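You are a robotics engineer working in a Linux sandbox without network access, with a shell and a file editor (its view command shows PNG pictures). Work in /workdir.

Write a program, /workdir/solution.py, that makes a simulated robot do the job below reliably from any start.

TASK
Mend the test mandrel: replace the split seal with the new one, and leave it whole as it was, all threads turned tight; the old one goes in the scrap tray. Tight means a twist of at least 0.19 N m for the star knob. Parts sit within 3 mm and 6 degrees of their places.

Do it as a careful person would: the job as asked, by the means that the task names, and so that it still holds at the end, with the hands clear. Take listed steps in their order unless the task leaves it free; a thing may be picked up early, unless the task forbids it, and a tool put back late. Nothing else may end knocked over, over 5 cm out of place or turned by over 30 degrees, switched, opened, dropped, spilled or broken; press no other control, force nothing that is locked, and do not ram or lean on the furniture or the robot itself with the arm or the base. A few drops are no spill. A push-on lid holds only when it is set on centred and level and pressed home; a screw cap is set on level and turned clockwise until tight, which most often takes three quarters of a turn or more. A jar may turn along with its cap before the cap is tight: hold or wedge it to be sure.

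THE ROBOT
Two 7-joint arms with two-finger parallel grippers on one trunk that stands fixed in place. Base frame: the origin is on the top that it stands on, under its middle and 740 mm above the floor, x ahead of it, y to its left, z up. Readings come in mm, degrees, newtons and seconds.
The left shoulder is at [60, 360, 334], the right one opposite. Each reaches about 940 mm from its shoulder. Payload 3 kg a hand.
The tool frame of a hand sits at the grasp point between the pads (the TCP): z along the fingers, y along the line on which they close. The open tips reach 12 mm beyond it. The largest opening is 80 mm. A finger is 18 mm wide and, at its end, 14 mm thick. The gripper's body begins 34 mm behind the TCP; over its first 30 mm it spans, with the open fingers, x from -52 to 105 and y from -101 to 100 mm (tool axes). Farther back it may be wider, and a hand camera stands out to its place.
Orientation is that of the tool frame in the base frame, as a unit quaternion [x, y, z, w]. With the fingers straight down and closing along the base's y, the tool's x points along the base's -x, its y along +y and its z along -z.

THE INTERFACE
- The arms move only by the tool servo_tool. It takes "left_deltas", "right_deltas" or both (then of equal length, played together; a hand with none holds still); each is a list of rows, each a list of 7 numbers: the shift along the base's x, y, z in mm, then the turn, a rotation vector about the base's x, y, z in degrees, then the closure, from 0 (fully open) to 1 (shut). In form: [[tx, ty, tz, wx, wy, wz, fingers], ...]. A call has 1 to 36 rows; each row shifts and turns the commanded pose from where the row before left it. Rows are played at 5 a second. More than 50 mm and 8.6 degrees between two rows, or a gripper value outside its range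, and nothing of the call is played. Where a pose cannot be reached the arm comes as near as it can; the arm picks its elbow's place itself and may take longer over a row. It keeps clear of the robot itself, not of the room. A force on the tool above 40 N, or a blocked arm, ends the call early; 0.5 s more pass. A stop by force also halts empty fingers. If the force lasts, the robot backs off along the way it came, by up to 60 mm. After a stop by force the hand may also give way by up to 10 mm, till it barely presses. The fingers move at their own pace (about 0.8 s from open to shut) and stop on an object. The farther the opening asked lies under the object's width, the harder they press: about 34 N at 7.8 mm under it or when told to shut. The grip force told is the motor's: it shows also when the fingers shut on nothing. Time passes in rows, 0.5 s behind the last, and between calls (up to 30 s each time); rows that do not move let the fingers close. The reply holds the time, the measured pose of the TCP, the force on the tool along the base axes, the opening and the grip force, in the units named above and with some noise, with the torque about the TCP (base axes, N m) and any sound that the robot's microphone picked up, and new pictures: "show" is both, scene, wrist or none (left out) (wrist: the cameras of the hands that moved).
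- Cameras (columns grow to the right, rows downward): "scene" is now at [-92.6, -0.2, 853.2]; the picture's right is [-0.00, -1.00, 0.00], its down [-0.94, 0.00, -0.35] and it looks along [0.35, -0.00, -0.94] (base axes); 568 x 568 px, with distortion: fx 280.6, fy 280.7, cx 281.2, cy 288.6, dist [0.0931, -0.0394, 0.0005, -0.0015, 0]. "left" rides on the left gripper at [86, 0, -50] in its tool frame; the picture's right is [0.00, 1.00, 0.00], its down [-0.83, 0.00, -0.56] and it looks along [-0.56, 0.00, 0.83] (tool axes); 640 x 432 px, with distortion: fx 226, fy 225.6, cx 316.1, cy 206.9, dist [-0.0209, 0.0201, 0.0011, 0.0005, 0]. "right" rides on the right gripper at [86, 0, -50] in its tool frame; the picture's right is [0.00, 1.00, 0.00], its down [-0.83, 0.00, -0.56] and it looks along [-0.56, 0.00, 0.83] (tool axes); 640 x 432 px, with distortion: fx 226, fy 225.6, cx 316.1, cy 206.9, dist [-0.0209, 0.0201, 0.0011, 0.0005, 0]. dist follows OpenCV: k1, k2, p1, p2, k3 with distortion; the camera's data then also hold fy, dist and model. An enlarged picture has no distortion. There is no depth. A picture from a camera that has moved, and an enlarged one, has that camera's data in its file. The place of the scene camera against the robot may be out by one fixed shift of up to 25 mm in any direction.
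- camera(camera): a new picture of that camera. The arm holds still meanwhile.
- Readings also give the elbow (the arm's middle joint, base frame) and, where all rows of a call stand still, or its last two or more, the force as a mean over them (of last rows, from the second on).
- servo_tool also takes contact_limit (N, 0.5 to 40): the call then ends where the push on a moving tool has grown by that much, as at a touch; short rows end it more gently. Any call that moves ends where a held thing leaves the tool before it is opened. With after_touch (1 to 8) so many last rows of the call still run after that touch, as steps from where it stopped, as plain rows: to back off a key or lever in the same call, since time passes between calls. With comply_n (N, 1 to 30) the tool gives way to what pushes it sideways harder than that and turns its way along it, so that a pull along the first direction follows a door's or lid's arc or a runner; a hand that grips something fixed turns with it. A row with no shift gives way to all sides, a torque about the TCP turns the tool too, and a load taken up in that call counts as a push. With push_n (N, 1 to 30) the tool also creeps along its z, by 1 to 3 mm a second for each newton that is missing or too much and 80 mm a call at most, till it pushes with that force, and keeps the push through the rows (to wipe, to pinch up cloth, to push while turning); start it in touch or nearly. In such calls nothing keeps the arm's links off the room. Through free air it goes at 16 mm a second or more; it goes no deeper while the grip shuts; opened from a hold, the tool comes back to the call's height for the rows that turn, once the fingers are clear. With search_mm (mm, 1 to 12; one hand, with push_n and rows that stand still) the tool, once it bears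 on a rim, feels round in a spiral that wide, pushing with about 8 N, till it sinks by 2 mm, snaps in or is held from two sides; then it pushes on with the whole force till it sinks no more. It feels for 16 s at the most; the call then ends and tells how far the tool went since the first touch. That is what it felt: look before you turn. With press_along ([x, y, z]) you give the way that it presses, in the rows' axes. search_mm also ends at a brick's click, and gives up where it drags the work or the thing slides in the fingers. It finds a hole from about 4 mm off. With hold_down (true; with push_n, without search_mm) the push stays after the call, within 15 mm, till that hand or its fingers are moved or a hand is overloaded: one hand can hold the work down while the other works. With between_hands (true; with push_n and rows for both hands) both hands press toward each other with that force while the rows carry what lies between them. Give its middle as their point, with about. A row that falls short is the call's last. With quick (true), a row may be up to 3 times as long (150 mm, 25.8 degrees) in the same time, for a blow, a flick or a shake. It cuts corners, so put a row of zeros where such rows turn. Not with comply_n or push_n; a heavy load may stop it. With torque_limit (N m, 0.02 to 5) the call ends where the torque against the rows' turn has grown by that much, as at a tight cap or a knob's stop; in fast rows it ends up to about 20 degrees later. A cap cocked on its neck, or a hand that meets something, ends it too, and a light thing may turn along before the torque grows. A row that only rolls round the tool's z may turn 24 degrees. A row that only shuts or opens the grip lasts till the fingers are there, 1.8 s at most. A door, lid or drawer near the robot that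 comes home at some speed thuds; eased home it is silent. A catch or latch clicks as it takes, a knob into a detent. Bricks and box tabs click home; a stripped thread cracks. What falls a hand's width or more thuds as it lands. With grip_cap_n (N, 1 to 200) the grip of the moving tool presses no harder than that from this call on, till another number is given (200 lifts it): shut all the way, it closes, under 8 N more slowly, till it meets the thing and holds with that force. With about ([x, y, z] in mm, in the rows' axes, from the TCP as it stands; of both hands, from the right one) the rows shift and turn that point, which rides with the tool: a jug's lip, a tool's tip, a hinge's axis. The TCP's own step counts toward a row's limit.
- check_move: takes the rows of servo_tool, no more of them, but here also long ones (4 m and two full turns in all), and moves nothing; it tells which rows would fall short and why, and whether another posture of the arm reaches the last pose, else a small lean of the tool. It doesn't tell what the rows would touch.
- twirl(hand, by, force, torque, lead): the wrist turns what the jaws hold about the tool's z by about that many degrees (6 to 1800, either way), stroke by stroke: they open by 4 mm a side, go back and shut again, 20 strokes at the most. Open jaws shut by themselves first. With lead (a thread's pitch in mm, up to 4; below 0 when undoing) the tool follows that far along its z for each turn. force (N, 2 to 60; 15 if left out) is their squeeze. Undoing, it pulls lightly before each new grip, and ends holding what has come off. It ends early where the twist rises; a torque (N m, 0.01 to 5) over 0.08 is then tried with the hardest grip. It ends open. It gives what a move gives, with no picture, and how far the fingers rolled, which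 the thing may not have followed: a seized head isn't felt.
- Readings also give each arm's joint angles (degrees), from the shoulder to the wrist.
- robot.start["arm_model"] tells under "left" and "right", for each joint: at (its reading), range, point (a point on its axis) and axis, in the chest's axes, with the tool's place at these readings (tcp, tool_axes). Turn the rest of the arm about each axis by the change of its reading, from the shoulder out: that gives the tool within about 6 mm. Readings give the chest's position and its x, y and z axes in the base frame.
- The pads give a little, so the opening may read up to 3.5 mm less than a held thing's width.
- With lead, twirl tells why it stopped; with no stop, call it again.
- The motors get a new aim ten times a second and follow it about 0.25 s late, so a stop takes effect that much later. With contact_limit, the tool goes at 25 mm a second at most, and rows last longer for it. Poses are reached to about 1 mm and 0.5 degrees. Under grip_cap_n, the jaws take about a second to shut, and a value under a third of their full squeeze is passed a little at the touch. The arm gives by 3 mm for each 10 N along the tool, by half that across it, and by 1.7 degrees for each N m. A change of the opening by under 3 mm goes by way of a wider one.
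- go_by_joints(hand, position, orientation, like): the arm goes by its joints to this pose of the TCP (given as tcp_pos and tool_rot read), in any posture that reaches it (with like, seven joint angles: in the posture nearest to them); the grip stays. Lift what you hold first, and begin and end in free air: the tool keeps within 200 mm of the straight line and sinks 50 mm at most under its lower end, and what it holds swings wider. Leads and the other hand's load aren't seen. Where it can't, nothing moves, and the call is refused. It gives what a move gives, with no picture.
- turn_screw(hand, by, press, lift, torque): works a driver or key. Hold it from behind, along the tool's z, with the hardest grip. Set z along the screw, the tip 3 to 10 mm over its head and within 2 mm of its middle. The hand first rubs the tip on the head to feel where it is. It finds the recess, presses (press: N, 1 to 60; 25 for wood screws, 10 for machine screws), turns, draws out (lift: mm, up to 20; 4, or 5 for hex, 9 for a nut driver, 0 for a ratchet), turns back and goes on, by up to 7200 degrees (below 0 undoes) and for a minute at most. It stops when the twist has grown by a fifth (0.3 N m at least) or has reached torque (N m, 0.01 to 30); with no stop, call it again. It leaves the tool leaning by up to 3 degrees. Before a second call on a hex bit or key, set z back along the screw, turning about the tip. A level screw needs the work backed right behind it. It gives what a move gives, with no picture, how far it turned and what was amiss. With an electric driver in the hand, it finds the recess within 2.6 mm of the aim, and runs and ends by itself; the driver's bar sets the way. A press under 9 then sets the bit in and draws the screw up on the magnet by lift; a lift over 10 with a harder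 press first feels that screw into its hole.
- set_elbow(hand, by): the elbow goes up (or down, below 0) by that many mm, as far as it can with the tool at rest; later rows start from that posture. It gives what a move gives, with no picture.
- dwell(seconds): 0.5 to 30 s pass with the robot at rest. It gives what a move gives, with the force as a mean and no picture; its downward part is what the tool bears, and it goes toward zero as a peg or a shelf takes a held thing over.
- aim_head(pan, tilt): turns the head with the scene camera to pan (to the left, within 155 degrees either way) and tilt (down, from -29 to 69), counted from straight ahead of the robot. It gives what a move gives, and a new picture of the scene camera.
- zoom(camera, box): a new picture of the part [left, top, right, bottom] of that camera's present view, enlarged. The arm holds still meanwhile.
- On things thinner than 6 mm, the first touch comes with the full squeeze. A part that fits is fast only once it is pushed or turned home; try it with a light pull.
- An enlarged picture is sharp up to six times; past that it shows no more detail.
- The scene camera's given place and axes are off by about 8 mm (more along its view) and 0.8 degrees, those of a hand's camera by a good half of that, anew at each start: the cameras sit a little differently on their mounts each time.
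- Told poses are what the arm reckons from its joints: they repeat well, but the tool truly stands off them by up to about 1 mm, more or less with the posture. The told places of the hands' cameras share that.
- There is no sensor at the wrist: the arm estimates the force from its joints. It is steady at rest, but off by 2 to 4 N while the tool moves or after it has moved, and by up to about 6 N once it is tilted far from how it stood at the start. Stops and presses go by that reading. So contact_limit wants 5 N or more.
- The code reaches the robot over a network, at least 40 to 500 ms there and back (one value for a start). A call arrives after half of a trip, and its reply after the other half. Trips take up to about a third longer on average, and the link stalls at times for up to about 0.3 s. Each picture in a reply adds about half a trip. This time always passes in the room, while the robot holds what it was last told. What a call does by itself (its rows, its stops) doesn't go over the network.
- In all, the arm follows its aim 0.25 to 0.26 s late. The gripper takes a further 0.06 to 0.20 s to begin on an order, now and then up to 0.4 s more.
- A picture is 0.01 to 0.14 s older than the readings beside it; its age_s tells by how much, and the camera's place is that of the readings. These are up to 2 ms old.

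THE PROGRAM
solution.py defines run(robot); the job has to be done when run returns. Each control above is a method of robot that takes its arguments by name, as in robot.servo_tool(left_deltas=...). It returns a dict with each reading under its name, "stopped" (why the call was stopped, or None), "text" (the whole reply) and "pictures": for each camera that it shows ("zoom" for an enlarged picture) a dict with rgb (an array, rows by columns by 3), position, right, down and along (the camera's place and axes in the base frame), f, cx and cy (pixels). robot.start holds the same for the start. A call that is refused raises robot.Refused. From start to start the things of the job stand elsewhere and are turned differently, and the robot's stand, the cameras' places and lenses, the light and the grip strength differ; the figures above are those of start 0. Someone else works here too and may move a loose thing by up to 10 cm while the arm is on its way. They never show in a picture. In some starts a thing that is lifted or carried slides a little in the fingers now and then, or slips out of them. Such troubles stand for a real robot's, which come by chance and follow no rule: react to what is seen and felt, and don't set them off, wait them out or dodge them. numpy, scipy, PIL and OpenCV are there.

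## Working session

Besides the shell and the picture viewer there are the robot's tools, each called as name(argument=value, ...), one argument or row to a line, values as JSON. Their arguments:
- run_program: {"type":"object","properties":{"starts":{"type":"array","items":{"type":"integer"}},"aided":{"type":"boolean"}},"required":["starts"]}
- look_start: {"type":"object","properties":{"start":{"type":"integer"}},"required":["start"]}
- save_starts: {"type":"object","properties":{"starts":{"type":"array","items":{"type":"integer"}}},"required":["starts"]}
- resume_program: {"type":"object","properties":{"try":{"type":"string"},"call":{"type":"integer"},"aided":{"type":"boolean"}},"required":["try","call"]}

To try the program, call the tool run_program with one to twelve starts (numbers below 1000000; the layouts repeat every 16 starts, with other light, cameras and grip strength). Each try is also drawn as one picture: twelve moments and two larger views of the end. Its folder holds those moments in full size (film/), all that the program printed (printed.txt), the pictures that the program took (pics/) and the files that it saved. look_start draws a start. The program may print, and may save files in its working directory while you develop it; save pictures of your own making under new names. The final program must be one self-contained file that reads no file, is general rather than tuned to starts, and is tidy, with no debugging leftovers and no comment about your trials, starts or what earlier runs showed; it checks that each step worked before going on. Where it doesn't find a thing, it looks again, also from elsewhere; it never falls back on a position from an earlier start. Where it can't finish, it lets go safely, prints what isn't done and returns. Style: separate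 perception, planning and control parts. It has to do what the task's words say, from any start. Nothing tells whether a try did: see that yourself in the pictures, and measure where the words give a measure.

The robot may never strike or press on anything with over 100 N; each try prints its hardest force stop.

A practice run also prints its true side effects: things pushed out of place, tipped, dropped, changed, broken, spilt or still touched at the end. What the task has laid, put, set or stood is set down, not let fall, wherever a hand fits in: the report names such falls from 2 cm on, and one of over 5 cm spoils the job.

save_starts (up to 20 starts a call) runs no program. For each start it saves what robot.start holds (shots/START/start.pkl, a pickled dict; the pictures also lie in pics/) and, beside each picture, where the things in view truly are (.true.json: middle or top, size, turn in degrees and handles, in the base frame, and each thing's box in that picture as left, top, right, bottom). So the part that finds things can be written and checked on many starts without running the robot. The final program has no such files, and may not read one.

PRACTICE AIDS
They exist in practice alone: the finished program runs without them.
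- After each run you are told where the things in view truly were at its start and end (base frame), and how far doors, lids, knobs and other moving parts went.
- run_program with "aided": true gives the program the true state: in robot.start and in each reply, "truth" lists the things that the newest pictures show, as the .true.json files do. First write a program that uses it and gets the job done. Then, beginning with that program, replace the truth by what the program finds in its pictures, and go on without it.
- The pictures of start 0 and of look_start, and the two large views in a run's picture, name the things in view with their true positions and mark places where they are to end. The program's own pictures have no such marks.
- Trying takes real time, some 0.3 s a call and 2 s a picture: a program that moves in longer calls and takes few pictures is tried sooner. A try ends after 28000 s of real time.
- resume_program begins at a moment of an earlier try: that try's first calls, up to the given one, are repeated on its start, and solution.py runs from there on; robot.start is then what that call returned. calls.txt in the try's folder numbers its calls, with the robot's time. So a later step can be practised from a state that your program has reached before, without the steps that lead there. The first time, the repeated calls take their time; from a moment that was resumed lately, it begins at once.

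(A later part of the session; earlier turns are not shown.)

View /workdir/pics/m.png

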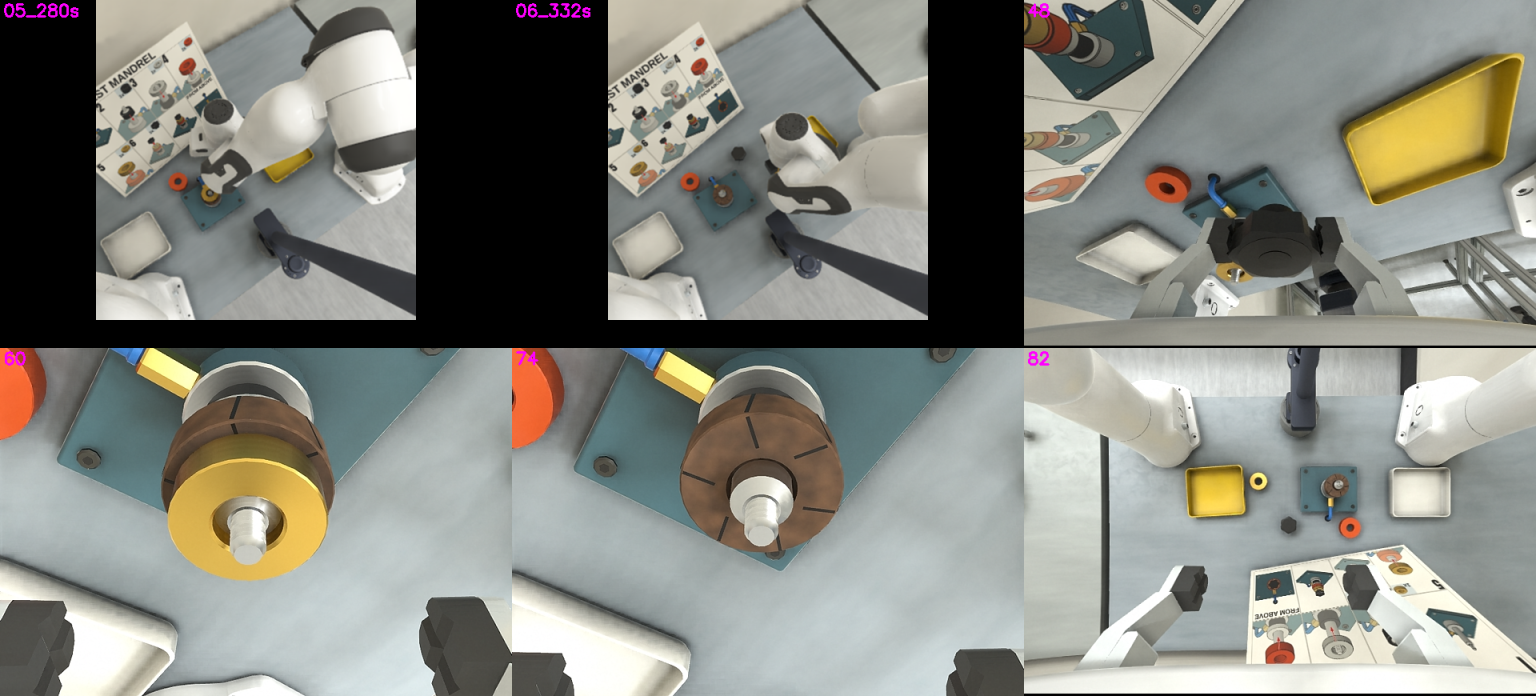

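```bash
cd /workdir && ls && wc -l src/*.py && cat src/0head.py src/1perception.py | head -420
```

```text
build.sh
dev
mont.py
pics
runs
shots
solution.py
src
src_v1
src_v2
src_v3
src_v4
src_v5
start0
  258 src/0head.py
  544 src/1perception.py
  410 src/2planning.py
  220 src/3control.py
  533 src/4job.py
 1965 total
"""Replace the split seal of the port test mandrel.

The star knob and the pressure ring are taken off and laid aside, the split seal is laid in the
scrap tray, and the new seal, the ring and the knob go back on; the knob is then turned tight.

The file has four parts: perception (pictures to places), planning (places to hand poses and
routes), control (moves of the robot), and the job that ties them together.
Units are mm, degrees and newtons, in the base frame unless said otherwise.
"""
from contextlib import suppress
from dataclasses import dataclass, field, replace
from itertools import chain, islice, product

import cv2
import numpy as np
from scipy.optimize import least_squares
from scipy.spatial.transform import Rotation

# ======================================================================================
# The things of the job and the robot's build
# ======================================================================================


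@dataclass(frozen=True)
class Part:
    """A round part of the mandrel: its size and colour, and where it belongs."""
    name: str
    radius: float
    height: float
    grip_height: float  # of the TCP over the part's middle when it is held
    warmth: tuple       # range of log(R / B)
    greenness: tuple    # range of log(G * G / (R * B))
    seat: float         # height of its middle on the whole mandrel

    @property
    def opening(self):
        """How far the fingers are opened to go round it."""
        return 2 * self.radius + 7


KNOB = Part("star knob", 23.0, 26.0, 4.0, (-0.10, 0.32), (-0.10, 0.16), 109.0)
RING = Part("pressure ring", 23.0, 14.0, 7.4, (0.27, 3.0), (0.05, 3.0), 88.0)
OLD_SEAL = Part("split seal", 27.0, 16.0, 6.4, (0.23, 0.95), (-0.17, 0.11), 73.0)
NEW_SEAL = Part("new seal", 27.0, 16.0, 6.4, (0.75, 3.0), (-3.0, -0.10), 73.0)

KNOB_LOBES = 6
KNOB_RADII = (22.8, 20.8, 19.3)                # from the tip of a lobe to the hollow beside it
KNOB_UPPER_EDGE, KNOB_UNDERSIDE = 11.2, -0.5   # heights over the knob's middle
KNOB_HUB_RADIUS = 11.8
THREAD_PITCH = 1.5
POST_RADIUS, STUD_TOP = 10.0, 109.0
KNOB_ON_STUD = 118.5                           # the height of its middle where the thread begins
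TIGHT = 0.19                                   # N m
PLATE = np.array([120.0, 150.0, 15.0])
BOLTS = np.array([[x, y, 17.5] for x in (-46.6, 46.6) for y in (-61.5, 61.5)])
BOLT_RADIUS = 5.0
HOSE = ((0, -6, 0), (88, 6, 29))               # a box round it, from the foot of the mandrel's axis
SCRAP_TRAY, SEAL_TRAY = "scrap tray", "seal tray"  # the yellow one and the white one
TRAY = np.array([130.0, 150.0, 22.0])
TRAY_WALL, TRAY_FLOOR, TRAY_CORNER = 3.0, 4.0, 12.0
LEAFLET = np.array([193.0, 420.0, 265.0])
LEAFLET_LEAN = 0.555  # how far its face falls back for each mm of height

SIDE = {"left": 1.0, "right": -1.0}
SHOULDER = {hand: np.array([60.0, 360.0 * side, 334.0]) for hand, side in SIDE.items()}
FINGERS_DOWN = Rotation.from_quat([0.0, 1.0, 0.0, 0.0])
FULL_OPENING = 80.0
GRIPPER_COLOUR = np.array([1.03, 1.0, 0.92])
UP = np.array([0.0, 0.0, 1.0])
WORKSPACE = ((-200, -700, -200), (625, 700, 1200))  # the hands keep within this box, off the walls
# The fixed body of the robot: boxes as (low corner, high corner), rods as (end, end, radius).
BODY_BOXES = [((-95, 265, 0), (90, 455, 100)), ((-95, -455, 0), (90, -265, 100)),
              ((-100, -27, 90), (85, 27, 122))]
BODY_RODS = [((60, 360, 0), (60, 360, 70), 75), ((60, -360, 0), (60, -360, 70), 75),
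             ((60, 360, 0), (60, 360, 334), 62), ((60, -360, 0), (60, -360, 334), 62),
             ((0, 0, 0), (0, 0, 50), 55), ((10, 0, 120), (-130, 0, 800), 22)]


class Trouble(Exception):
    """A step did not work; it may be tried again."""


class NoWay(Trouble):
    """The hand cannot get to where it is wanted."""


@dataclass
class Frame:
    """A position and an orientation."""
    at: np.ndarray
    turn: Rotation

    def out(self, points):
        """Points of this frame, as seen from outside of it."""
        return np.asarray(points, float) @ self.turn.as_matrix().T + self.at

    def into(self, points):
        """Outside points, as seen from this frame."""
        return (np.asarray(points, float) - self.at) @ self.turn.as_matrix()

    def __mul__(self, inner):
        return Frame(self.out(inner.at), self.turn * inner.turn)

    def seen_from(self, other):
        return Frame(other.into(self.at), other.turn.inv() * self.turn)

    @property
    def axis(self):
        return self.turn.apply(UP)

    @property
    def tilt(self):
        return float(np.degrees(np.arccos(np.clip(self.axis[2], -1, 1))))

    @property
    def is_flat(self):
        """Whether it lies level, either way up."""
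        return abs(self.axis[2]) > 0.99

    @property
    def heading(self):
        return bearing(self.turn.apply([1.0, 0.0, 0.0]))


def spin(vector):
    """The turn about a vector by as many degrees as it is long."""
    return Rotation.from_rotvec(np.array(vector, float), degrees=True)


def flat_frame(x, y, z=0.0, heading=0.0):
    return Frame(np.array([x, y, z], float), spin(UP * heading))


def bearing(vector):
    return float(np.degrees(np.arctan2(vector[1], vector[0])))


def wrap(angle, period=360.0):
    return (angle + period / 2) % period - period / 2


def norm(vectors):
    return np.linalg.norm(vectors, axis=-1)


def unit(vectors):
    return vectors / np.maximum(norm(vectors), 1e-9)[..., None]


def corners(low, high):
    return np.array(list(product(*zip(low, high))), float)


def finger_boxes(opening):
    """The two tips, then the two stems, in the tool frame."""
    half = opening / 2
    return [((-9, half, -12), (9, half + 14, 12)), ((-9, -half - 14, -12), (9, -half, 12)),
            ((-11, half + 4, -40), (11, half + 28, -12)),
            ((-11, -half - 28, -40), (11, -half - 4, -12))]


def circle(radius, z, count=48):
    angle = np.linspace(0, 2 * np.pi, count, endpoint=False)
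    return np.column_stack([radius * np.cos(angle), radius * np.sin(angle), np.zeros(count) + z])


def knob_radius(points):
    """How far the knob reaches out in the direction of each point."""
    angle = np.degrees(np.arctan2(points[:, 1], points[:, 0]))
    return np.interp(abs(wrap(angle, 360 / KNOB_LOBES)), np.linspace(0, 180 / KNOB_LOBES, 3), KNOB_RADII)


def rims(part):
    """The edge loops of a part in its own frame, each with the way (up or down) its flat side faces."""
    half = part.height / 2
    if part is not KNOB:
        bevel = 0.3
        return [(circle(part.radius - bevel, way * (half - bevel), 96), way) for way in (1, -1)]
    radius = knob_radius(circle(1, 0, 96))
    return [(circle(radius, KNOB_UPPER_EDGE, 96), 1), (circle(radius, KNOB_UNDERSIDE, 96), -1),
            (circle(KNOB_HUB_RADIUS, -half), -1)]


def rim_points(part):
    return np.vstack([loop for loop, _ in rims(part)])


@dataclass
class Bench:
    """What is known about the things on the table."""
    mandrel: Frame = None
    leaflet: Frame = None                      # at the middle of its front foot edge
    trays: dict = field(default_factory=dict)  # name -> Frame
    parts: dict = field(default_factory=dict)  # Part -> Frame, for those that are not held

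    def floor(self, point):
        """The height of what lies under a point."""
        if covers(self.mandrel, PLATE, point):
            return PLATE[2]
        return TRAY_FLOOR if any(covers(tray, TRAY, point) for tray in self.trays.values()) else 0.0

    def floors_near(self, point, part):
        """The heights of all that a part near a point may rest on, other parts included."""
        tops = {frame.at[2] + other.height / 2 for other, frame in self.parts.items()
                if other is not part and not self.on_post(frame.at) and norm((frame.at - point)[:2]) < 30}
        return sorted(tops | {self.floor(point + offset) for offset in circle(14, 0, 8)})

    def seat(self, part):
        return self.mandrel * flat_frame(0, 0, part.seat)

    def on_post(self, point):
        return norm(point[:2] - self.mandrel.at[:2]) < 20 and point[2] > 60

    def stack(self):
        """The parts on the mandrel's post, from the bottom up."""
        return sorted((part for part, frame in self.parts.items() if self.on_post(frame.at)),
                      key=lambda part: part.seat)

    def stack_height(self):
        tops = [self.parts[part].at[2] + part.height / 2 for part in self.stack()]
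        return max(tops, default=NEW_SEAL.seat - NEW_SEAL.height / 2)

    def column_height(self):
        return max(STUD_TOP, self.stack_height())


@dataclass
class Load:
    """A part in the fingers, with its pose in the tool frame."""
    part: Part
    frame: Frame

    @property
    def level_pitch(self):
        """The pitch of the hand at which it is most nearly level, either way up."""
        return wrap(bearing((-self.frame.axis[2], self.frame.axis[0])), 180)

    @property
    def roll(self):
        """By how much it leans toward one of the fingers, which no pitch makes up for."""
        return float(np.degrees(np.arcsin(min(abs(self.frame.axis[1]), 1.0))))

    @property
    def askew(self):
        """Whether the fingers hold it by its edges rather than across its diameter."""
        return self.roll > 12

    @property
    def upturned(self):
        """Whether it is the knob, held with its hub toward the palm."""
        return self.part is KNOB and self.frame.axis[2] > 0


def covers(frame, size, point, inset=0.0):
    """Whether a point lies over a block of some size."""
    return bool(np.all(abs(frame.into(point)[:2]) < size[:2] / 2 - inset))


# ======================================================================================
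# Perception
# ======================================================================================


def colour_cast(picture):
    """The tint of a hand's camera, judged by the gripper's body at the foot of its picture."""
    rgb = np.asarray(picture["rgb"], float)
    body = np.median(rgb[-14:-4, rgb.shape[1] // 3:-rgb.shape[1] // 3], axis=(0, 1)) + 8
    return body / body[1] / GRIPPER_COLOUR


class View:
    """One picture, free of distortion and tint, with the pose of its camera."""

    def __init__(self, picture, mount, cast):
        self.focal = np.array([picture["f"], picture.get("fy", picture["f"])], float)
        self.centre = np.array([picture["cx"], picture["cy"]], float)
        rgb = np.ascontiguousarray(picture["rgb"], np.uint8)
        self.clear = np.ones(rgb.shape[:2], np.uint8)
        if picture.get("dist") is not None:
            lens = np.array([[self.focal[0], 0, self.centre[0]],
                             [0, self.focal[1], self.centre[1]], [0, 0, 1]])
            rgb, self.clear = (cv2.undistort(layer, lens, np.array(picture["dist"], float))
                               for layer in (rgb, self.clear))
        self.glare = np.clip((rgb[..., :2].min(-1) - 236.0) / 10, 0, 1)
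        self.rgb = cv2.GaussianBlur((rgb / cast).astype(np.float32), (0, 0), 0.7)
        red, self.light, blue = cv2.split(np.log(self.rgb + 8))
        self.redness, self.warmth = red - self.light, red - blue
        self.greenness = 2 * self.light - red - blue
        axes = np.array([picture["right"], picture["down"], picture["along"]], float).T
        self.told = Frame(np.array(picture["position"], float), Rotation.from_matrix(axes))
        self.remount(mount)

    def remount(self, mount):
        """Correct the told camera pose by a shift and a turn in the camera's own axes."""
        self.camera = self.told * Frame(np.array(mount[:3]), spin(mount[3:]))

    def project(self, points):
        local = self.camera.into(points)
        return local[..., :2] / np.maximum(local[..., 2:], 5.0) * self.focal + self.centre

    def on_level(self, pixels, z):
        flat = (np.asarray(pixels, float) - self.centre) / self.focal
        rays = self.camera.turn.apply(np.concatenate([flat, np.ones_like(flat[..., :1])], -1))
        return self.camera.at + rays * (z - self.camera.at[2]) / np.minimum(rays[..., 2:], -1e-3)

    def scale(self, point):
        """Pixels for each mm at a point."""
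        return self.focal[0] / max(self.camera.into(point)[2], 20.0)

    def hide(self, points):
        """Leave out whatever lies behind the convex body with these corners."""
        if np.any(self.camera.into(points)[:, 2] > 5):
            hull = cv2.convexHull(np.round(self.project(points)).astype(np.int32))
            cv2.fillConvexPoly(self.clear, hull, 0)

    def hide_hand(self, tool, opening):
        for low, high in finger_boxes(opening):
            self.hide(tool.out(corners(np.array(low) - 1.0, np.array(high) + 1.0)))
        self.hide(tool.out(corners((-30, -104, -70), (30, 104, -33))))

    def hide_robot(self):
        for low, high in BODY_BOXES:
            self.hide(corners(low, high))
        for start, end, radius in BODY_RODS:
            ceiling = self.camera.at[2] - 60
            share = np.clip((ceiling - start[2]) / (end[2] - start[2]), 0, 1)
            top = np.array(start) + share * (np.array(end) - start)
            self.hide(np.vstack([circle(radius, 0) + start, circle(radius, 0) + top]))

    def shows(self, pixels):
        return sample(self.clear, pixels, cv2.INTER_NEAREST) > 0

    def likeness(self, part):
        """From 0 to 1 for each pixel: how well its colour suits a part."""
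        def within(layer, limits):
            return np.clip(np.minimum(layer - limits[0], limits[1] - layer) / 0.08 + 0.5, 0, 1)
        suits = within(self.warmth, part.warmth) * within(self.greenness, part.greenness)
        if part is KNOB:
            usual = np.percentile(self.light[::4, ::4], 70)
            suits = suits * np.clip((usual - 0.22 - self.light) / 0.2, 0, 1)
        return (np.maximum(suits, self.glare) if part is RING else suits).astype(np.float32)

    def mark(self, part):
        """A layer in which a part stands out from what it lies on by about 1."""
        return -self.light / 0.6 if part is KNOB else self.likeness(part)


def sample(layer, pixels, how=cv2.INTER_LINEAR):
    """The values of a picture at pixels (an array of any shape, by 2); 0 outside of it."""
    flat = np.clip(pixels.reshape(-1, 2), -9, 9999).astype(np.float32)
    table = np.zeros((-(-len(flat) // 1024) * 1024, 2), np.float32)
    table[:len(flat)] = flat
    values = cv2.remap(layer, table.reshape(-1, 1024, 2), None, how)
    return values.reshape(len(table), -1)[:len(flat)].reshape(pixels.shape[:-1] + layer.shape[2:])


# ---- Plate, trays and leaflet: the pose at which an outline has the best contrast ----

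def rectangle_probes(size):
    """Pairs of points just inside and just outside of the top edge of a block."""
    def probes(gap):
        along = np.linspace(-0.8, 0.8, 7)
        edge = np.array([p for t in along for p in ((1, t), (-1, t), (t, 1), (t, -1))])
        outward = np.column_stack([np.trunc(edge), np.zeros(len(edge))])
        points = np.column_stack([edge * size[:2] / 2, np.full(len(edge), size[2])])
        return points - gap * outward, points + gap * outward
    return probes


def tray_rim_probes(gap):
    """Points on the bright top of a tray's wall, paired with points to either side of it."""
    beside = rectangle_probes(TRAY - [TRAY_WALL, TRAY_WALL, 0])
    return np.vstack(beside(0.0)), np.vstack(beside(gap + 2.0))


def leaflet_probes(gap):
    half = LEAFLET[1] / 2
    edge = [(y, 0, 0, -1) for y in np.linspace(-half + 12, half - 12, 16)]
    edge += [(side * half, z, side, 0) for side in (-1, 1) for z in np.linspace(15, 200, 8)]
    y, z, out_y, out_z = np.array(edge).T
    inside = np.column_stack([(z - gap * out_z) * LEAFLET_LEAN, y - gap * out_y, z - gap * out_z])
    return inside, np.column_stack([z * LEAFLET_LEAN + gap * out_z, y + gap * out_y, z])


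def outline_contrast(views, layers, pairs, xs, ys, headings):
    """The best of a grid of poses, as (contrast, x, y, heading)."""
    places = np.array([(x, y, 0.0) for x in xs for y in ys])
    best = (-np.inf, 0.0, 0.0, 0.0)
    for heading in headings:
        total, count = 0.0, 0.2 * len(views) * len(pairs[0])
        for view, layer in zip(views, layers):
            inner, outer = (view.project(places[:, None] + spin(UP * heading).apply(p)) for p in pairs)
            shown = view.shows(inner) & view.shows(outer)
            total = total + (np.tanh(sample(layer, inner) - sample(layer, outer)) * shown).sum(1)
            count = count + 0.8 * shown.sum(1)
        score = total / count
        best = max(best, (score.max(), *places[score.argmax(), :2], heading))
    return best


def refine_outline(views, layers, probes, frame, stages):
    """Search ever closer round a pose; a stage is (gap, step in mm, step in degrees)."""
    x, y, heading = *frame.at[:2], frame.heading
    steps = np.arange(-3, 4)
    for gap, step, turn in stages:
        score, x, y, heading = outline_contrast(views, layers, probes(gap), x + step * steps,
                                                y + step * steps, heading + turn * steps)
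    return flat_frame(x, y, 0.0, heading), score


def search_table(views, layers, pairs, last, steps=(14, 14), headings=range(-90, 90, 15)):
    """A rough pose: anywhere on the table, or within a hand's move of where the thing was last."""
    low, high = ((0, -480), (500, 560)) if last is None else (last.at[:2] - 125, last.at[:2] + 125)
    xs, ys = (np.arange(*span) for span in zip(low, high, steps))
    _, x, y, heading = outline_contrast(views, layers, pairs, xs, ys, headings)
    return flat_frame(x, y, 0, heading)


def best_fit(fits):
    return max(fits, key=lambda fit: fit[1])
```

```bash
cd /workdir && cat src/2planning.py
```

```text
# ======================================================================================
# Planning
# A pose of a hand is [x, y, z, yaw, pitch]: fingers down, turned by yaw (which is not
# wrapped, so that it tells how far the wrist is wound up), then leaned about the line on
# which the fingers close. A pitch above 0 lifts the hand's camera.
# ======================================================================================

WRIST_RANGE = (-200.0, 110.0)
WRIST_LENGTH, WRIST_OFFSET = 207.0, 88.0
FOLDED_REACH, FULL_REACH = 218.0, 700.0  # from the shoulder to the wrist
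CAMERA_DOWN = 34.0                       # the pitch at which the camera looks straight down
PITCHES = (0, -10, 10, -18, 20, 32, 42)
HOVER = 42.0
STROKE = 24.0                            # how far a hemmed-in part is shifted
PINCH_OPENING = 25.0                     # of the fingers when they go down on both sides of a wall
TRAY_DOUBT = 3.0                         # by how much the seen place of a tray may be off
SURVEY_ROUNDS = 3
HIGH = 400.0                             # a height of the TCP that clears all things on the table


def tool_frame(pose):
    return Frame(np.array(pose[:3], float), spin(UP * pose[3]) * FINGERS_DOWN * spin([0, pose[4], 0]))


def shifted(pose, shift):
    return np.asarray(pose, float) + np.append(shift, [0, 0])


def at_height(pose, z):
    return shifted(pose, UP * (z - pose[2]))


def steps_along(start, waypoints, step, turn):
    """The poses on straight lines through waypoints, at most so many mm and degrees apart."""
    poses = [np.asarray(start, float)]
    for waypoint in waypoints:
        change = np.asarray(waypoint, float) - poses[-1]
        count = int(max(1, np.ceil(norm(change[:3]) / step), np.ceil(norm(change[3:]) / turn)))
        poses.extend(np.linspace(poses[-1], waypoint, count + 1)[1:])
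    return poses[1:]


def wrist_angle(hand, pose):
    """About what the arm's last joint reads at a pose."""
    return SIDE[hand] * (pose[3] - bearing(pose[:3] - SHOULDER[hand]))


def yaw_for_wrist(hand, point, angle):
    return bearing(point[:3] - SHOULDER[hand]) + SIDE[hand] * angle


def wrist_centre(hand, pose):
    tool = tool_frame(pose)
    flange = tool.at - WRIST_LENGTH * tool.axis
    inward = SHOULDER[hand] - flange
    return flange + WRIST_OFFSET * unit(inward - (inward @ tool.axis) * tool.axis)


def within_reach(hand, pose):
    """A quick guess; the robot's own check has the last word."""
    return (FOLDED_REACH < norm(wrist_centre(hand, pose) - SHOULDER[hand]) < FULL_REACH
            and WRIST_RANGE[0] <= wrist_angle(hand, pose) <= WRIST_RANGE[1])


def reaches_upright(hand, point):
    return within_reach(hand, np.append(point, [yaw_for_wrist(hand, point, 0), 0]))


# ---- Clearance between the hand and the things round it ----

def box_surface(low, high, spacing):
    grid = np.array(list(product(*(np.linspace(a, b, int(np.ceil((b - a) / spacing)) + 1)
                                   for a, b in zip(low, high)))))
    return grid[np.any((grid == low) | (grid == high), axis=1)]


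HAND_BODY = np.vstack([box_surface((-34, -103, -105), (34, 103, -34), 24),
                       box_surface((-52, -30, -105), (106, 30, -34), 24)]
                      + [circle(55, z, 12) for z in (-135, -170, -205, -240, -275)])


def box_distance(points, low, high):
    over = np.maximum(np.subtract(low, points), points - high)
    return norm(np.maximum(over, 0)) + np.minimum(over.max(-1), 0)


def rod_distance(points, start, end, radius):
    axis = np.subtract(end, start)
    along = (points - start) @ unit(axis)
    radial = norm(points - start - along[..., None] * unit(axis))
    return box_distance(np.stack([radial, along], -1), (-radius, 0), (radius, norm(axis)))


def tray_distance(points):
    """From the walls of a tray, for points in its frame."""
    core = TRAY[:2] / 2 - TRAY_CORNER
    outside = box_distance(points[..., :2], -core, core) - TRAY_CORNER
    return box_distance(np.stack([outside, points[..., 2]], -1), (-TRAY_WALL, 0), (0, TRAY[2]))


def leaflet_distance(points):
    face = points @ unit(np.array([-1, 0, LEAFLET_LEAN]))
    return np.maximum(face, box_distance(points, LEAFLET * [0, -0.5, 0], LEAFLET * [1, 0.5, 1]))


def things_distance(bench, points, wanted=None, column=True):
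    """From the walls and all on the table, but for a wanted part and, if so told, the mandrel's column."""
    local = bench.mandrel.into(points)
    distances = [box_distance(local, PLATE * [-0.5, -0.5, 0], PLATE * [0.5, 0.5, 1]),
                 box_distance(points - bench.mandrel.at, *HOSE), -box_distance(points, *WORKSPACE)]
    if column:
        distances += [rod_distance(local, (0, 0, 0), UP * bench.stack_height(), NEW_SEAL.radius),
                      rod_distance(local, (0, 0, 0), UP * STUD_TOP, POST_RADIUS + 6)]
    if bench.leaflet:
        distances.append(leaflet_distance(bench.leaflet.into(points)))
    distances += [tray_distance(tray.into(points)) - TRAY_DOUBT for tray in bench.trays.values()]
    for part, frame in bench.parts.items():
        if part is not wanted and not bench.on_post(frame.at):
            top = UP * part.height / 2
            distances.append(rod_distance(frame.into(points), -top, top, part.radius))
    return np.min(distances)


def robot_distance(points):
    return np.min([box_distance(points, *box) for box in BODY_BOXES]
                  + [rod_distance(points, *rod) for rod in BODY_RODS])


def finger_points(opening):
    """Points on the fingers; round their very ends they lie closer together than a tray's wall is thick."""
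    boxes = finger_boxes(opening)
    ends = [np.insert(box_surface(low[:2], high[:2], 1.5), 2, low[2], axis=1) for low, high in boxes[:2]]
    return np.vstack([box_surface(low, high, 8) for low, high in boxes] + ends)


def hover_over(bench, goal):
    """The pose over a goal from which the hand looks at it and goes straight down."""
    if bench.on_post(goal):
        return at_height(goal, max(goal[2] + 32, STUD_TOP + 30))
    return shifted(goal, UP * HOVER)


def room_at(bench, hand, pose, fingers, wanted):
    """How much room the hand has at a pose, up to what is ample; None if it has too little."""
    if not within_reach(hand, pose):
        return None
    tool = tool_frame(pose)
    body, column = tool.out(HAND_BODY), not bench.on_post(pose)
    room = min(things_distance(bench, body, wanted, column) - 3, body[:, 2].min() * 2 - 6,
               things_distance(bench, tool.out(fingers), wanted, column) * 3 + 1.5)
    own_room = robot_distance(body)
    return min(room, 25) + min(own_room, 35) / 3 if room > 0 and own_room > -15 else None


def best_poses(bench, hand, options, part, opening, yaw_now):
    """Rank (pose, cost) options by room and cost; of very like ones only the best is kept."""
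    fingers = finger_points(opening)
    scored = [(room_at(bench, hand, pose, fingers, part), cost, pose) for pose, cost in options]
    ranked = sorted(((room - cost - abs(pose[3] - yaw_now) / 20, pose) for room, cost, pose in scored
                     if room is not None), key=lambda entry: -entry[0])
    kept = []
    for _, pose in ranked:
        if all(abs(pose[3] - other[3]) > 14 or abs(pose[4] - other[4]) > 4 for other in kept):
            kept.append(pose)
    return kept


# ---- Where to grip and where to put ----

def yaws_round(hand, point, spacing):
    return yaw_for_wrist(hand, point, np.arange(WRIST_RANGE[0] + 5, WRIST_RANGE[1], spacing))


def tip_depth(pitch):
    """How far the lowest edge of a finger is under the TCP."""
    return 12 * np.cos(np.radians(pitch)) + 9 * abs(np.sin(np.radians(pitch)))


def off_floor(bench, pose):
    """A pose, raised if need be till the fingertips are just clear of what is under them."""
    return at_height(pose, max(pose[2], bench.floor(pose[:3]) + tip_depth(pose[4]) + 1.6))


def grip_pose(bench, part, yaw, pitch, lift):
    frame = bench.parts[part]
    if abs(frame.axis[2]) > 0.97 and (frame.axis[2] > 0 or part is not KNOB):
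        point = frame.at + UP * part.grip_height
    else:
        point = frame.out(UP * (KNOB_UPPER_EDGE / 2 if part is KNOB else 0))
    return off_floor(bench, np.append(point + UP * lift, [yaw, pitch]))


def gripped(part, frame, tool):
    """How a part will lie in a hand once the fingers have shut on it."""
    held = frame.seen_from(tool)
    across = held.out(rim_points(part))[:, 1]
    return Load(part, Frame(held.at - [0, (across.min() + across.max()) / 2, 0], held.turn))


def grip_poses(bench, hand, part, yaw_now):
    """Poses from which a part can be gripped, best first; a leaning part may have to be taken askew."""
    frame = bench.parts[part]
    choices = yaws_round(hand, frame.at, 5), PITCHES, [0, 11] if part is KNOB and frame.tilt < 90 else [0]
    if bench.on_post(frame.at):
        choices = [post_yaw(bench, hand)], [0], [0]
    if not frame.is_flat:
        choices = bearing(frame.axis) + np.arange(-540, 541, 18), PITCHES, [0, 4, 8]
    options = []
    for yaw, pitch, lift in product(*choices):
        pose = grip_pose(bench, part, yaw, pitch, lift)
        load = gripped(part, frame, tool_frame(pose))
        awkwardness = abs(load.level_pitch) / 2 + 40 * load.upturned + min(8 * load.roll, 100)
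        options.append((pose, awkwardness + lift ** 2 / 4))
    return best_poses(bench, hand, options, part, part.opening, yaw_now)


def dips_into_hole(frame, pose):
    return abs(tool_frame(pose).into(frame.at)[1]) < PINCH_OPENING / 2 + 14


def stroke(frame, pose):
    """The shift that the fingers give a part from a pose: they draw it by its wall, or else push it."""
    tool = tool_frame(pose)
    toward_part = tool.turn.apply([0.0, np.sign(tool.into(frame.at)[1]), 0.0])
    return STROKE * (-toward_part if dips_into_hole(frame, pose) else toward_part)


def stroke_poses(bench, hand, part, yaw_now):
    """Poses from which a hemmed-in part is shifted to where it can be gripped, best first.

    One finger stands behind the part to push it or, leaned, dips into its hole to pinch its wall.
    """
    frame, options = bench.parts[part], []
    girth, grip = circle(part.radius, 0) + frame.at, frame.at + UP * part.grip_height
    gripping, stroking = finger_points(part.opening), finger_points(PINCH_OPENING)
    # A touch: the pitch, how far the TCP stands ahead of the part, and the height of the fingertips.
    behind = -part.radius - PINCH_OPENING / 2 - 17
    touches = [(pitch, behind, bench.floor(frame.at) + 3) for pitch in PITCHES]
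    if part is not KNOB and frame.is_flat:
        touches += [(pitch, PINCH_OPENING / 2 + 7, frame.at[2] + part.height / 2 - 2.5 - abs(pitch) / 10)
                    for pitch in PITCHES if abs(pitch) > 15]
    for way in circle(1, 0, 24):
        gaps = [things_distance(bench, girth + way * length, part) for length in np.linspace(0, STROKE, 4)]
        grips = min(gaps[1:]) > min(gaps[0], 0) and sum(
            room_at(bench, hand, np.append(grip + way * STROKE, [yaw, pitch]), gripping, part) is not None
            for yaw in yaws_round(hand, grip, 15) for pitch in (0, 20))
        for (pitch, ahead, z), turn in product(touches, range(-450, 451, 180)) if grips else ():
            attitude = [bearing(way) + turn, pitch]
            wedge = tool_frame([0, 0, 0, *attitude]).out([-pitch / 5, 0, 12])  # the middle of what dips
            pose = at_height(np.append(frame.at + way * ahead - wedge, attitude), z + tip_depth(pitch))
            if room_at(bench, hand, shifted(pose, way * STROKE), stroking, part) is not None:
                options.append((pose, -grips - abs(pitch) / 2 * (ahead > 0)))
    return best_poses(bench, hand, options, part, PINCH_OPENING, yaw_now)


def post_yaw(bench, hand):
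    """The yaw for all work on the post: it leaves the wrist room to turn both ways."""
    return yaw_for_wrist(hand, bench.mandrel.at, -50)


def taking_pose(hand, giver, offered):
    """The pose that grips a held-up knob from above, with the fingers between those of the giver."""
    point = offered.at + UP * KNOB.grip_height
    easy = yaw_for_wrist(hand, point, -45)
    return np.append(point, [easy + wrap(giver.heading + 90 - easy, 180), 0])


def carrying_pose(load, point, yaw, pitch):
    """The pose that brings the middle of a load to a point."""
    return np.append(point - tool_frame([0, 0, 0, yaw, pitch]).out(load.frame.at), [yaw, pitch])


def laying_pose(bench, load, spot, yaw, pitch):
    """The pose at which a load bears on what lies under a spot, or comes as near as the fingers let it."""
    turn = tool_frame([0, 0, 0, yaw, pitch]).turn * load.frame.turn
    height = bench.floor(spot) - turn.apply(rim_points(load.part))[:, 2].min()
    return off_floor(bench, carrying_pose(load, np.append(spot[:2], height - 1), yaw, pitch))


def leaves_square_grip(bench, hand, load, pose):
    """Whether a load that is left leaning at a pose can be gripped across its diameter."""
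    yaws = bearing((tool_frame(pose) * load.frame).axis) + np.arange(-360, 361, 180)
    fingers = finger_points(load.part.opening)
    rooms = (room_at(bench, hand, np.append(pose[:3], [yaw, 0]), fingers, load.part) for yaw in yaws)
    return any(room is not None and room > 22 for room in rooms)


def laying_poses(bench, hand, load, spot, yaw_now):
    """Poses that lay a load down on a spot, as level as may be; best first."""
    level = load.level_pitch
    pitches = [level] if PITCHES[3] - 2 < level < PITCHES[-2] + 2 else [p for p in PITCHES if p * level > 0]
    options = [(laying_pose(bench, load, spot, yaw, pitch), 3 * abs(pitch - level))
               for yaw in yaws_round(hand, spot, 10) for pitch in pitches]
    if load.askew:
        options = [option for option in options if leaves_square_grip(bench, hand, load, option[0])]
    return best_poses(bench, hand, options, load.part, load.part.opening, yaw_now)


def spot_cost(bench, hands, part, spot):
    """How ill a spot suits for laying a part aside; infinite where there is no room or reach."""
    point = np.append(spot[:2], 8.0)[None]
    gap = min(things_distance(bench, point) - part.radius, robot_distance(point) - 68,
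              *(norm((frame.at - spot)[:2]) - 63 for frame in bench.parts.values()))
    reaches = {hand: norm((spot - shoulder)[:2]) for hand, shoulder in SHOULDER.items()}
    if (gap < 13 or covers(bench.trays[SCRAP_TRAY], TRAY, spot) or min(reaches.values()) < 200
            or not all(338 < reaches[hand] < 730 for hand in hands)):
        return np.inf
    cramped = max(0, 110 - leaflet_distance(bench.leaflet.into(spot))) if bench.leaflet else 0
    folded = sum(max(0, 400 - reaches[hand]) for hand in hands)
    return (norm(spot - bench.mandrel.at) + 2 * folded + 1.5 * cramped + 20 * max(0, 22 - gap)
            + 200 * (bench.floor(spot) > 0))


def free_spots(bench, hands, part):
    """Spots where a part can wait and that all these hands reach, best first."""
    spots = [np.array([x, y, 0.0]) for x in range(120, 450, 10) for y in range(-340, 341, 10)]
    costs = [spot_cost(bench, hands, part, spot) for spot in spots]
    offered = []
    for index in np.argsort(costs)[:np.isfinite(costs).sum()]:
        if all(norm(spots[index] - other) > 25 for other in offered):
            offered.append(spots[index])
    return offered


def scrap_spots(bench):
    """Spots in the scrap tray where nothing lies."""
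    spots = bench.trays[SCRAP_TRAY].out([[0.0, y, 0.0] for y in (0, 20, -20, 34, -34)])
    return [spot for spot in spots
            if all(norm((frame.at - spot)[:2]) > 56 for frame in bench.parts.values())]


# ---- Bringing a tray back ----

def is_displaced(tray, home):
    return norm(tray.at - home.at) > 25 or abs(wrap(tray.heading - home.heading, 90)) > 15


def homeward_pose(pose, tray, home):
    """Where a hand that has hold of a tray at a pose must go to bring the tray home."""
    turn = wrap(home.heading - tray.heading, 90)
    return np.append(home.at + spin(UP * turn).apply(pose[:3] - tray.at), [pose[3] + turn, pose[4]])


def wall_poses(bench, hand, name, home, yaw_now):
    """Poses that pinch the middle of a tray's wall and leave room to draw it home, best first."""
    tray, options = bench.trays[name], []
    around = replace(bench, trays={other: frame for other, frame in bench.trays.items() if other != name})
    fingers = finger_points(PINCH_OPENING)
    for outward, turn in product(circle(1, 0, 4), range(-450, 451, 180)):
        wall = tray.out(outward * (TRAY - TRAY_WALL) / 2 + UP * (TRAY[2] - 1))
        pose = np.append(wall, [bearing(wall - tray.at) + turn, 0])
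        if room_at(around, hand, homeward_pose(pose, tray, home), fingers, OLD_SEAL) is not None:
            options.append((pose, 0.0))
    return best_poses(around, hand, options, None, PINCH_OPENING, yaw_now)


# ---- Routes ----

def route_is_clear(bench, start, route, tips):
    """Whether the hand keeps its distance along a route; near the two ends it may be closer."""
    for pose in steps_along(start, route, 15, 10):
        tool = tool_frame(pose)
        margin = min(12, norm((pose - start)[:3]) / 4 - 4, norm((pose - route[-1])[:3]) / 4 + 2)
        if things_distance(bench, tool.out(np.vstack([HAND_BODY, tips]))) < margin:
            return False
    return True


def routes(bench, hand, start, end, opening, load):
    """Clear routes to a pose, short and low ones first; the last waypoint but one is over the end."""
    tips = finger_points(opening)
    if load:
        tips = np.vstack([tips, load.frame.out(rim_points(load.part)[::4])])
    heights = (145, 145), (100, 145), (145, 100), (175, 175), (320, 320)
    middle = [205, -50 * SIDE[hand], 190]
    detours = [[], [np.append(middle, start[3:]), np.append(middle, end[3:])]]

    def drawn_back(pose, z):
        axis = tool_frame(pose).axis
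        return shifted(pose, axis * max(z - pose[2], 0) / axis[2])

    for (leaving, arriving), detour in product(heights, detours):
        route = [drawn_back(start, leaving), *detour, drawn_back(end, arriving), end]
        if route_is_clear(bench, start, route, tips):
            yield route


def survey_poses(hand, round_number):
    """Poses from which the hand's camera looks down on the table; each round looks from elsewhere."""
    places = (((300, -60, HIGH), (300, 170, HIGH)), ((360, 230, HIGH), (370, -230, HIGH)),
              ((230, 60, HIGH - 40), (380, 40, HIGH + 40)))[round_number]
    return [np.array([x, -SIDE[hand] * y, z, 0, CAMERA_DOWN]) for x, y, z in places]


def second_look_poses(hand, pose):
    """Poses from which the camera sees what is under the hand from another side."""
    poses = [at_height(pose, max(pose[2], 150)) + [0, 0, 0, turn, 0] for turn in (70, -70, 0)]
    return [pose for pose in poses if within_reach(hand, pose)]


def mandrel_view_poses(bench, hand):
    """Poses from which a hand's camera sees the mandrel from several sides."""
    over = bench.mandrel.at + UP * 165
    if reaches_upright(hand, over):
        return [np.append(over, [post_yaw(bench, hand) + SIDE[hand] * turn, 0]) for turn in (90, -90, 0)]
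    outward = unit((over - SHOULDER[hand]) * [1, 1, 0])
    return [np.append(over + 60 * outward + 50 * UP, [yaw_for_wrist(hand, over, turn), CAMERA_DOWN])
            for turn in (25, -25)]
```

```bash
cd /workdir && cat src/3control.py
```

```text
# ======================================================================================
# Control
# ======================================================================================

CAMERA_IN_TOOL = Frame(np.array([86.0, 0.0, -50.0]), spin([0, -CAMERA_DOWN, 0]) * spin(UP * 90))
ROWS_PER_CALL = 36
TORQUE_DOUBT = 0.15  # N m by which the reading of a twist may be off
# Postures, as joint angles; the same angles give mirrored postures on the two arms.
RESTING = np.array([0.0, 0, 0, 58, 0, 122, 0])           # upper arm upright, hand high ahead
READY = np.array([55.0, 0, 0, 90, 0, 90, 0])             # upper arm upright, hand over the table
FINGERS_UP = np.array([0.0, 15, 55, 150, 150, 155, -90])  # over the table, for the other hand to take from


def change_between(before, after):
    """The shift and the rotation vector that lead from one frame to another."""
    return np.append(after.at - before.at, (after.turn * before.turn.inv()).as_rotvec(degrees=True))


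class Arm:
    """One arm: its readings, the pose that it was last told, and its moves."""

    def __init__(self, robot, hand):
        self.robot, self.hand = robot, hand
        self.mount, self.calibrated = np.zeros(6), False
        self.cast = colour_cast(robot.start["pictures"][hand])
        self.facing = 0.0  # the bearing that its shoulder is turned to; None while it works
        self.read(robot.start)
        self.closure = 1 - self.width / FULL_OPENING
        self.adopt_measured_pose()

    def read(self, reply):
        """Take in the readings of a reply. Returns why the call was stopped, or None."""
        def reading(name):
            return np.array(reply[f"{self.hand}_{name}"], float)
        self.tool = Frame(reading("tcp_pos"), Rotation.from_quat(reading("tool_rot")))
        self.torque, self.joints = reading("ft_torque"), reading("joint angles")
        self.width, self.squeeze = float(reading("gripper_width")), float(reading("grip_force"))
        return reply.get("stopped")

    def adopt_measured_pose(self):
        yaw, pitch, _ = (self.tool.turn * FINGERS_DOWN.inv()).as_euler("ZYX", degrees=True)
        likely = yaw_for_wrist(self.hand, self.tool.at, self.joints[6])
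        self.aim, self.pose = self.tool, np.append(self.tool.at, [likely + wrap(yaw - likely), pitch])

    def rows(self, waypoints, step, turn):
        frames = [self.aim] + [tool_frame(pose) for pose in steps_along(self.pose, waypoints, step, turn)]
        rows = []
        for before, after in zip(frames, frames[1:]):
            change = change_between(before, after)
            pieces = int(norm(change[3:]) / (turn + 0.5)) + 1
            rows += [(change / pieces).tolist() + [float(np.clip(self.closure, 0, 1))]] * pieces
        return rows

    def can_follow(self, waypoints):
        try:
            reply = self.robot.check_move(**{f"{self.hand}_deltas": self.rows(waypoints, 200, 45)})
        except self.robot.Refused:
            return False
        return "every row is in reach" in reply["text"]

    def play(self, waypoints, step=36.0, turn=7.5, **limits):
        """Move through waypoints. Returns why the robot stopped early, or None."""
        rows = self.rows(waypoints, step, turn)
        for first in range(0, len(rows), ROWS_PER_CALL):
            stopped = self.read(self.robot.servo_tool(
                **{f"{self.hand}_deltas": rows[first:first + ROWS_PER_CALL]}, **limits))
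            if stopped:
                self.adopt_measured_pose()
                return stopped
        self.pose = np.array(waypoints[-1], float)
        self.aim = tool_frame(self.pose)
        return None

    def go(self, *waypoints, step=36.0):
        """Move through free air, and make sure of having arrived."""
        for route in (waypoints, waypoints[-1:], waypoints[-1:]):
            stopped = self.play(route, step)
            if stopped:
                raise Trouble(f"the {self.hand} arm was stopped: {stopped}")
            miss = change_between(self.aim, self.tool)
            if norm(miss[:3]) < 3 and norm(miss[3:]) < 2.3:
                return
            self.adopt_measured_pose()
        raise NoWay(f"the {self.hand} arm fell short of its goal")

    def settle(self, pose, tolerance=0.35):
        """Move to a pose close by and trim away what the arm is left off it, above all sideways."""
        self.go(pose, step=12.0)
        for _ in range(4):
            miss = self.tool.at - pose[:3]
            miss[2] *= abs(miss[2]) > 1
            if norm(miss) < tolerance:
                return
            self.aim = Frame(self.aim.at + 0.7 * miss, self.aim.turn)
            self.go(pose)

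    def feel(self, pose, force, step=3.0):
        """Move slowly to a pose. Returns whether a touch ended the move."""
        return self.play([pose], step, contact_limit=force) is not None

    def set_opening(self, width):
        self.closure = 1 - width / FULL_OPENING
        if abs(self.width - width) > 1:
            self.read(self.robot.servo_tool(**{f"{self.hand}_deltas": [[0.0] * 6 + [self.closure]]}))

    @property
    def holding(self):
        return self.squeeze > 3 and self.width > 8

    @property
    def contorted(self):
        """Whether the shoulder and the upper arm have wound far against each other."""
        return abs(self.joints[0]) > 135 or abs(self.joints[2]) > 105

    def reach_down(self, pose, opening, allowance):
        """From over a pose, go straight down to it, or to a touch at most so far above it."""
        self.set_opening(opening)
        self.settle(shifted(pose, UP * 24), tolerance=0.7)
        if self.feel(pose, 8) and self.tool.at[2] > pose[2] + allowance:
            raise Trouble("the fingers met something on their way down")

    def close_round(self, load, grip):
        """From over a part, go down round it and shut the fingers on it."""
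        part = load.part
        self.reach_down(grip, part.opening, 3.5)
        self.set_opening(0.0)
        if not self.holding or not (load.askew or -9 < self.width - 2 * part.radius < 4):
            raise Trouble(f"the fingers shut to {self.width:.0f} mm, not on the {part.name}")

    def twirl(self, degrees, **options):
        """Turn the knob along its thread. Returns the robot's word on why it stopped."""
        stopped = self.read(self.robot.twirl(hand=self.hand, by=degrees, force=25,
                                             lead=float(np.copysign(THREAD_PITCH, degrees)), **options))
        self.adopt_measured_pose()
        self.closure = 1.0 if self.holding else 1 - self.width / FULL_OPENING
        if self.width < 2 * KNOB_HUB_RADIUS:
            raise Trouble("the star knob has left the fingers")
        return stopped or ""

    def square_up(self, axis, z):
        """With the fingers open round the knob, bring the hand upright where turning has centred it."""
        self.set_opening(max(self.width, KNOB.opening))
        centre = np.clip(self.pose[:2], axis[:2] - 1.3, axis[:2] + 1.3)
        self.go(np.append(centre, [z, self.pose[3], 0.0]))

    def steady_twist(self):
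        """The torque about the upright, read at rest."""
        self.read(self.robot.dwell(seconds=0.5))
        return self.torque[2]

    def bears_twist(self, twist):
        """Shut the fingers, and tell whether what they grip stands up to a clockwise twist."""
        slack = self.steady_twist()
        self.set_opening(0.0)
        for _ in range(10):
            self.play([self.pose - [0, 0, 0, 0.9, 0]])
            if (self.torque[2] + self.steady_twist()) / 2 - slack > twist + TORQUE_DOUBT:
                return self.holding
        return False

    def look(self, points=None):
        """A picture of the hand's camera: all of its view, or enlarged round some points."""
        if points is None:
            picture = self.robot.camera(camera=self.hand)["pictures"][self.hand]
        else:
            whole = self.robot.start["pictures"][self.hand]
            local = (self.tool * CAMERA_IN_TOOL).into(points)
            pixels = local[:, :2] / np.maximum(local[:, 2:], 20) * whole["f"] + [whole["cx"], whole["cy"]]
            size = np.array(np.shape(whole["rgb"])[1::-1])
            low = np.clip(pixels.min(0) - 18, 0, size - 60)
            box = [int(edge) for edge in (*low, *np.clip(pixels.max(0) + 18, low + 60, size))]
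            picture = self.robot.zoom(camera=self.hand, box=box)["pictures"]["zoom"]
        view = View(picture, self.mount, self.cast)
        view.hide_hand(self.tool, self.width)
        return view

    def pose_at_joints(self, joints):
        model = self.robot.start["arm_model"][self.hand]
        moved = Frame(np.array(self.robot.start["chest position"], float), Rotation.identity())
        for angle, reading, point, axis in zip(joints, model["at"], model["point"], model["axis"]):
            turn = spin(unit(np.array(axis, float)) * (angle - reading))
            moved = moved * Frame(point - turn.apply(point), turn)
        tool_turn = Rotation.from_matrix(np.array(model["tool_axes"]).T)
        return moved * Frame(np.array(model["tcp"], float), tool_turn)

    def swing(self, *postures):
        """Go through postures by the joints."""
        for joints in postures:
            goal = self.pose_at_joints(joints)
            if norm(goal.at - self.tool.at) < 10:
                continue
            stopped = self.read(self.robot.go_by_joints(
                hand=self.hand, position=goal.at.tolist(), orientation=goal.turn.as_quat().tolist(),
                like=joints.tolist()))
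            self.adopt_measured_pose()
            if stopped:
                raise Trouble(f"the {self.hand} arm was stopped: {stopped}")

    def roll_forearm(self, posture):
        """Go to a posture with the hand the other way up, in short swings."""
        count = int(abs(posture[4] - self.joints[4]) / 15) + 1
        self.swing(*np.linspace(self.joints, posture, count + 1)[1:])

    def rest(self, facing):
        """Hold the hand high ahead of its shoulder, whose slim side is turned to a bearing."""
        if self.facing is None:
            self.swing(READY)
        below = np.append(self.pose_at_joints(RESTING).at - [8, 0, 100], [0, 0])
        self.go(at_height(self.pose, np.clip(self.pose[2], HIGH + 50, below[2])), below)
        self.swing(RESTING + SIDE[self.hand] * facing * np.array([-1, 0, 1, 0, 0, 0, 0]))
        self.facing = facing

    def wake(self):
        """Come from the start, from rest or from high over the table to the first survey pose."""
        at_start, self.facing = self.facing == 0, None
        if not at_start:
            self.swing(READY)
        self.go(at_height(self.pose, HIGH + 50), survey_poses(self.hand, 0)[0])
```

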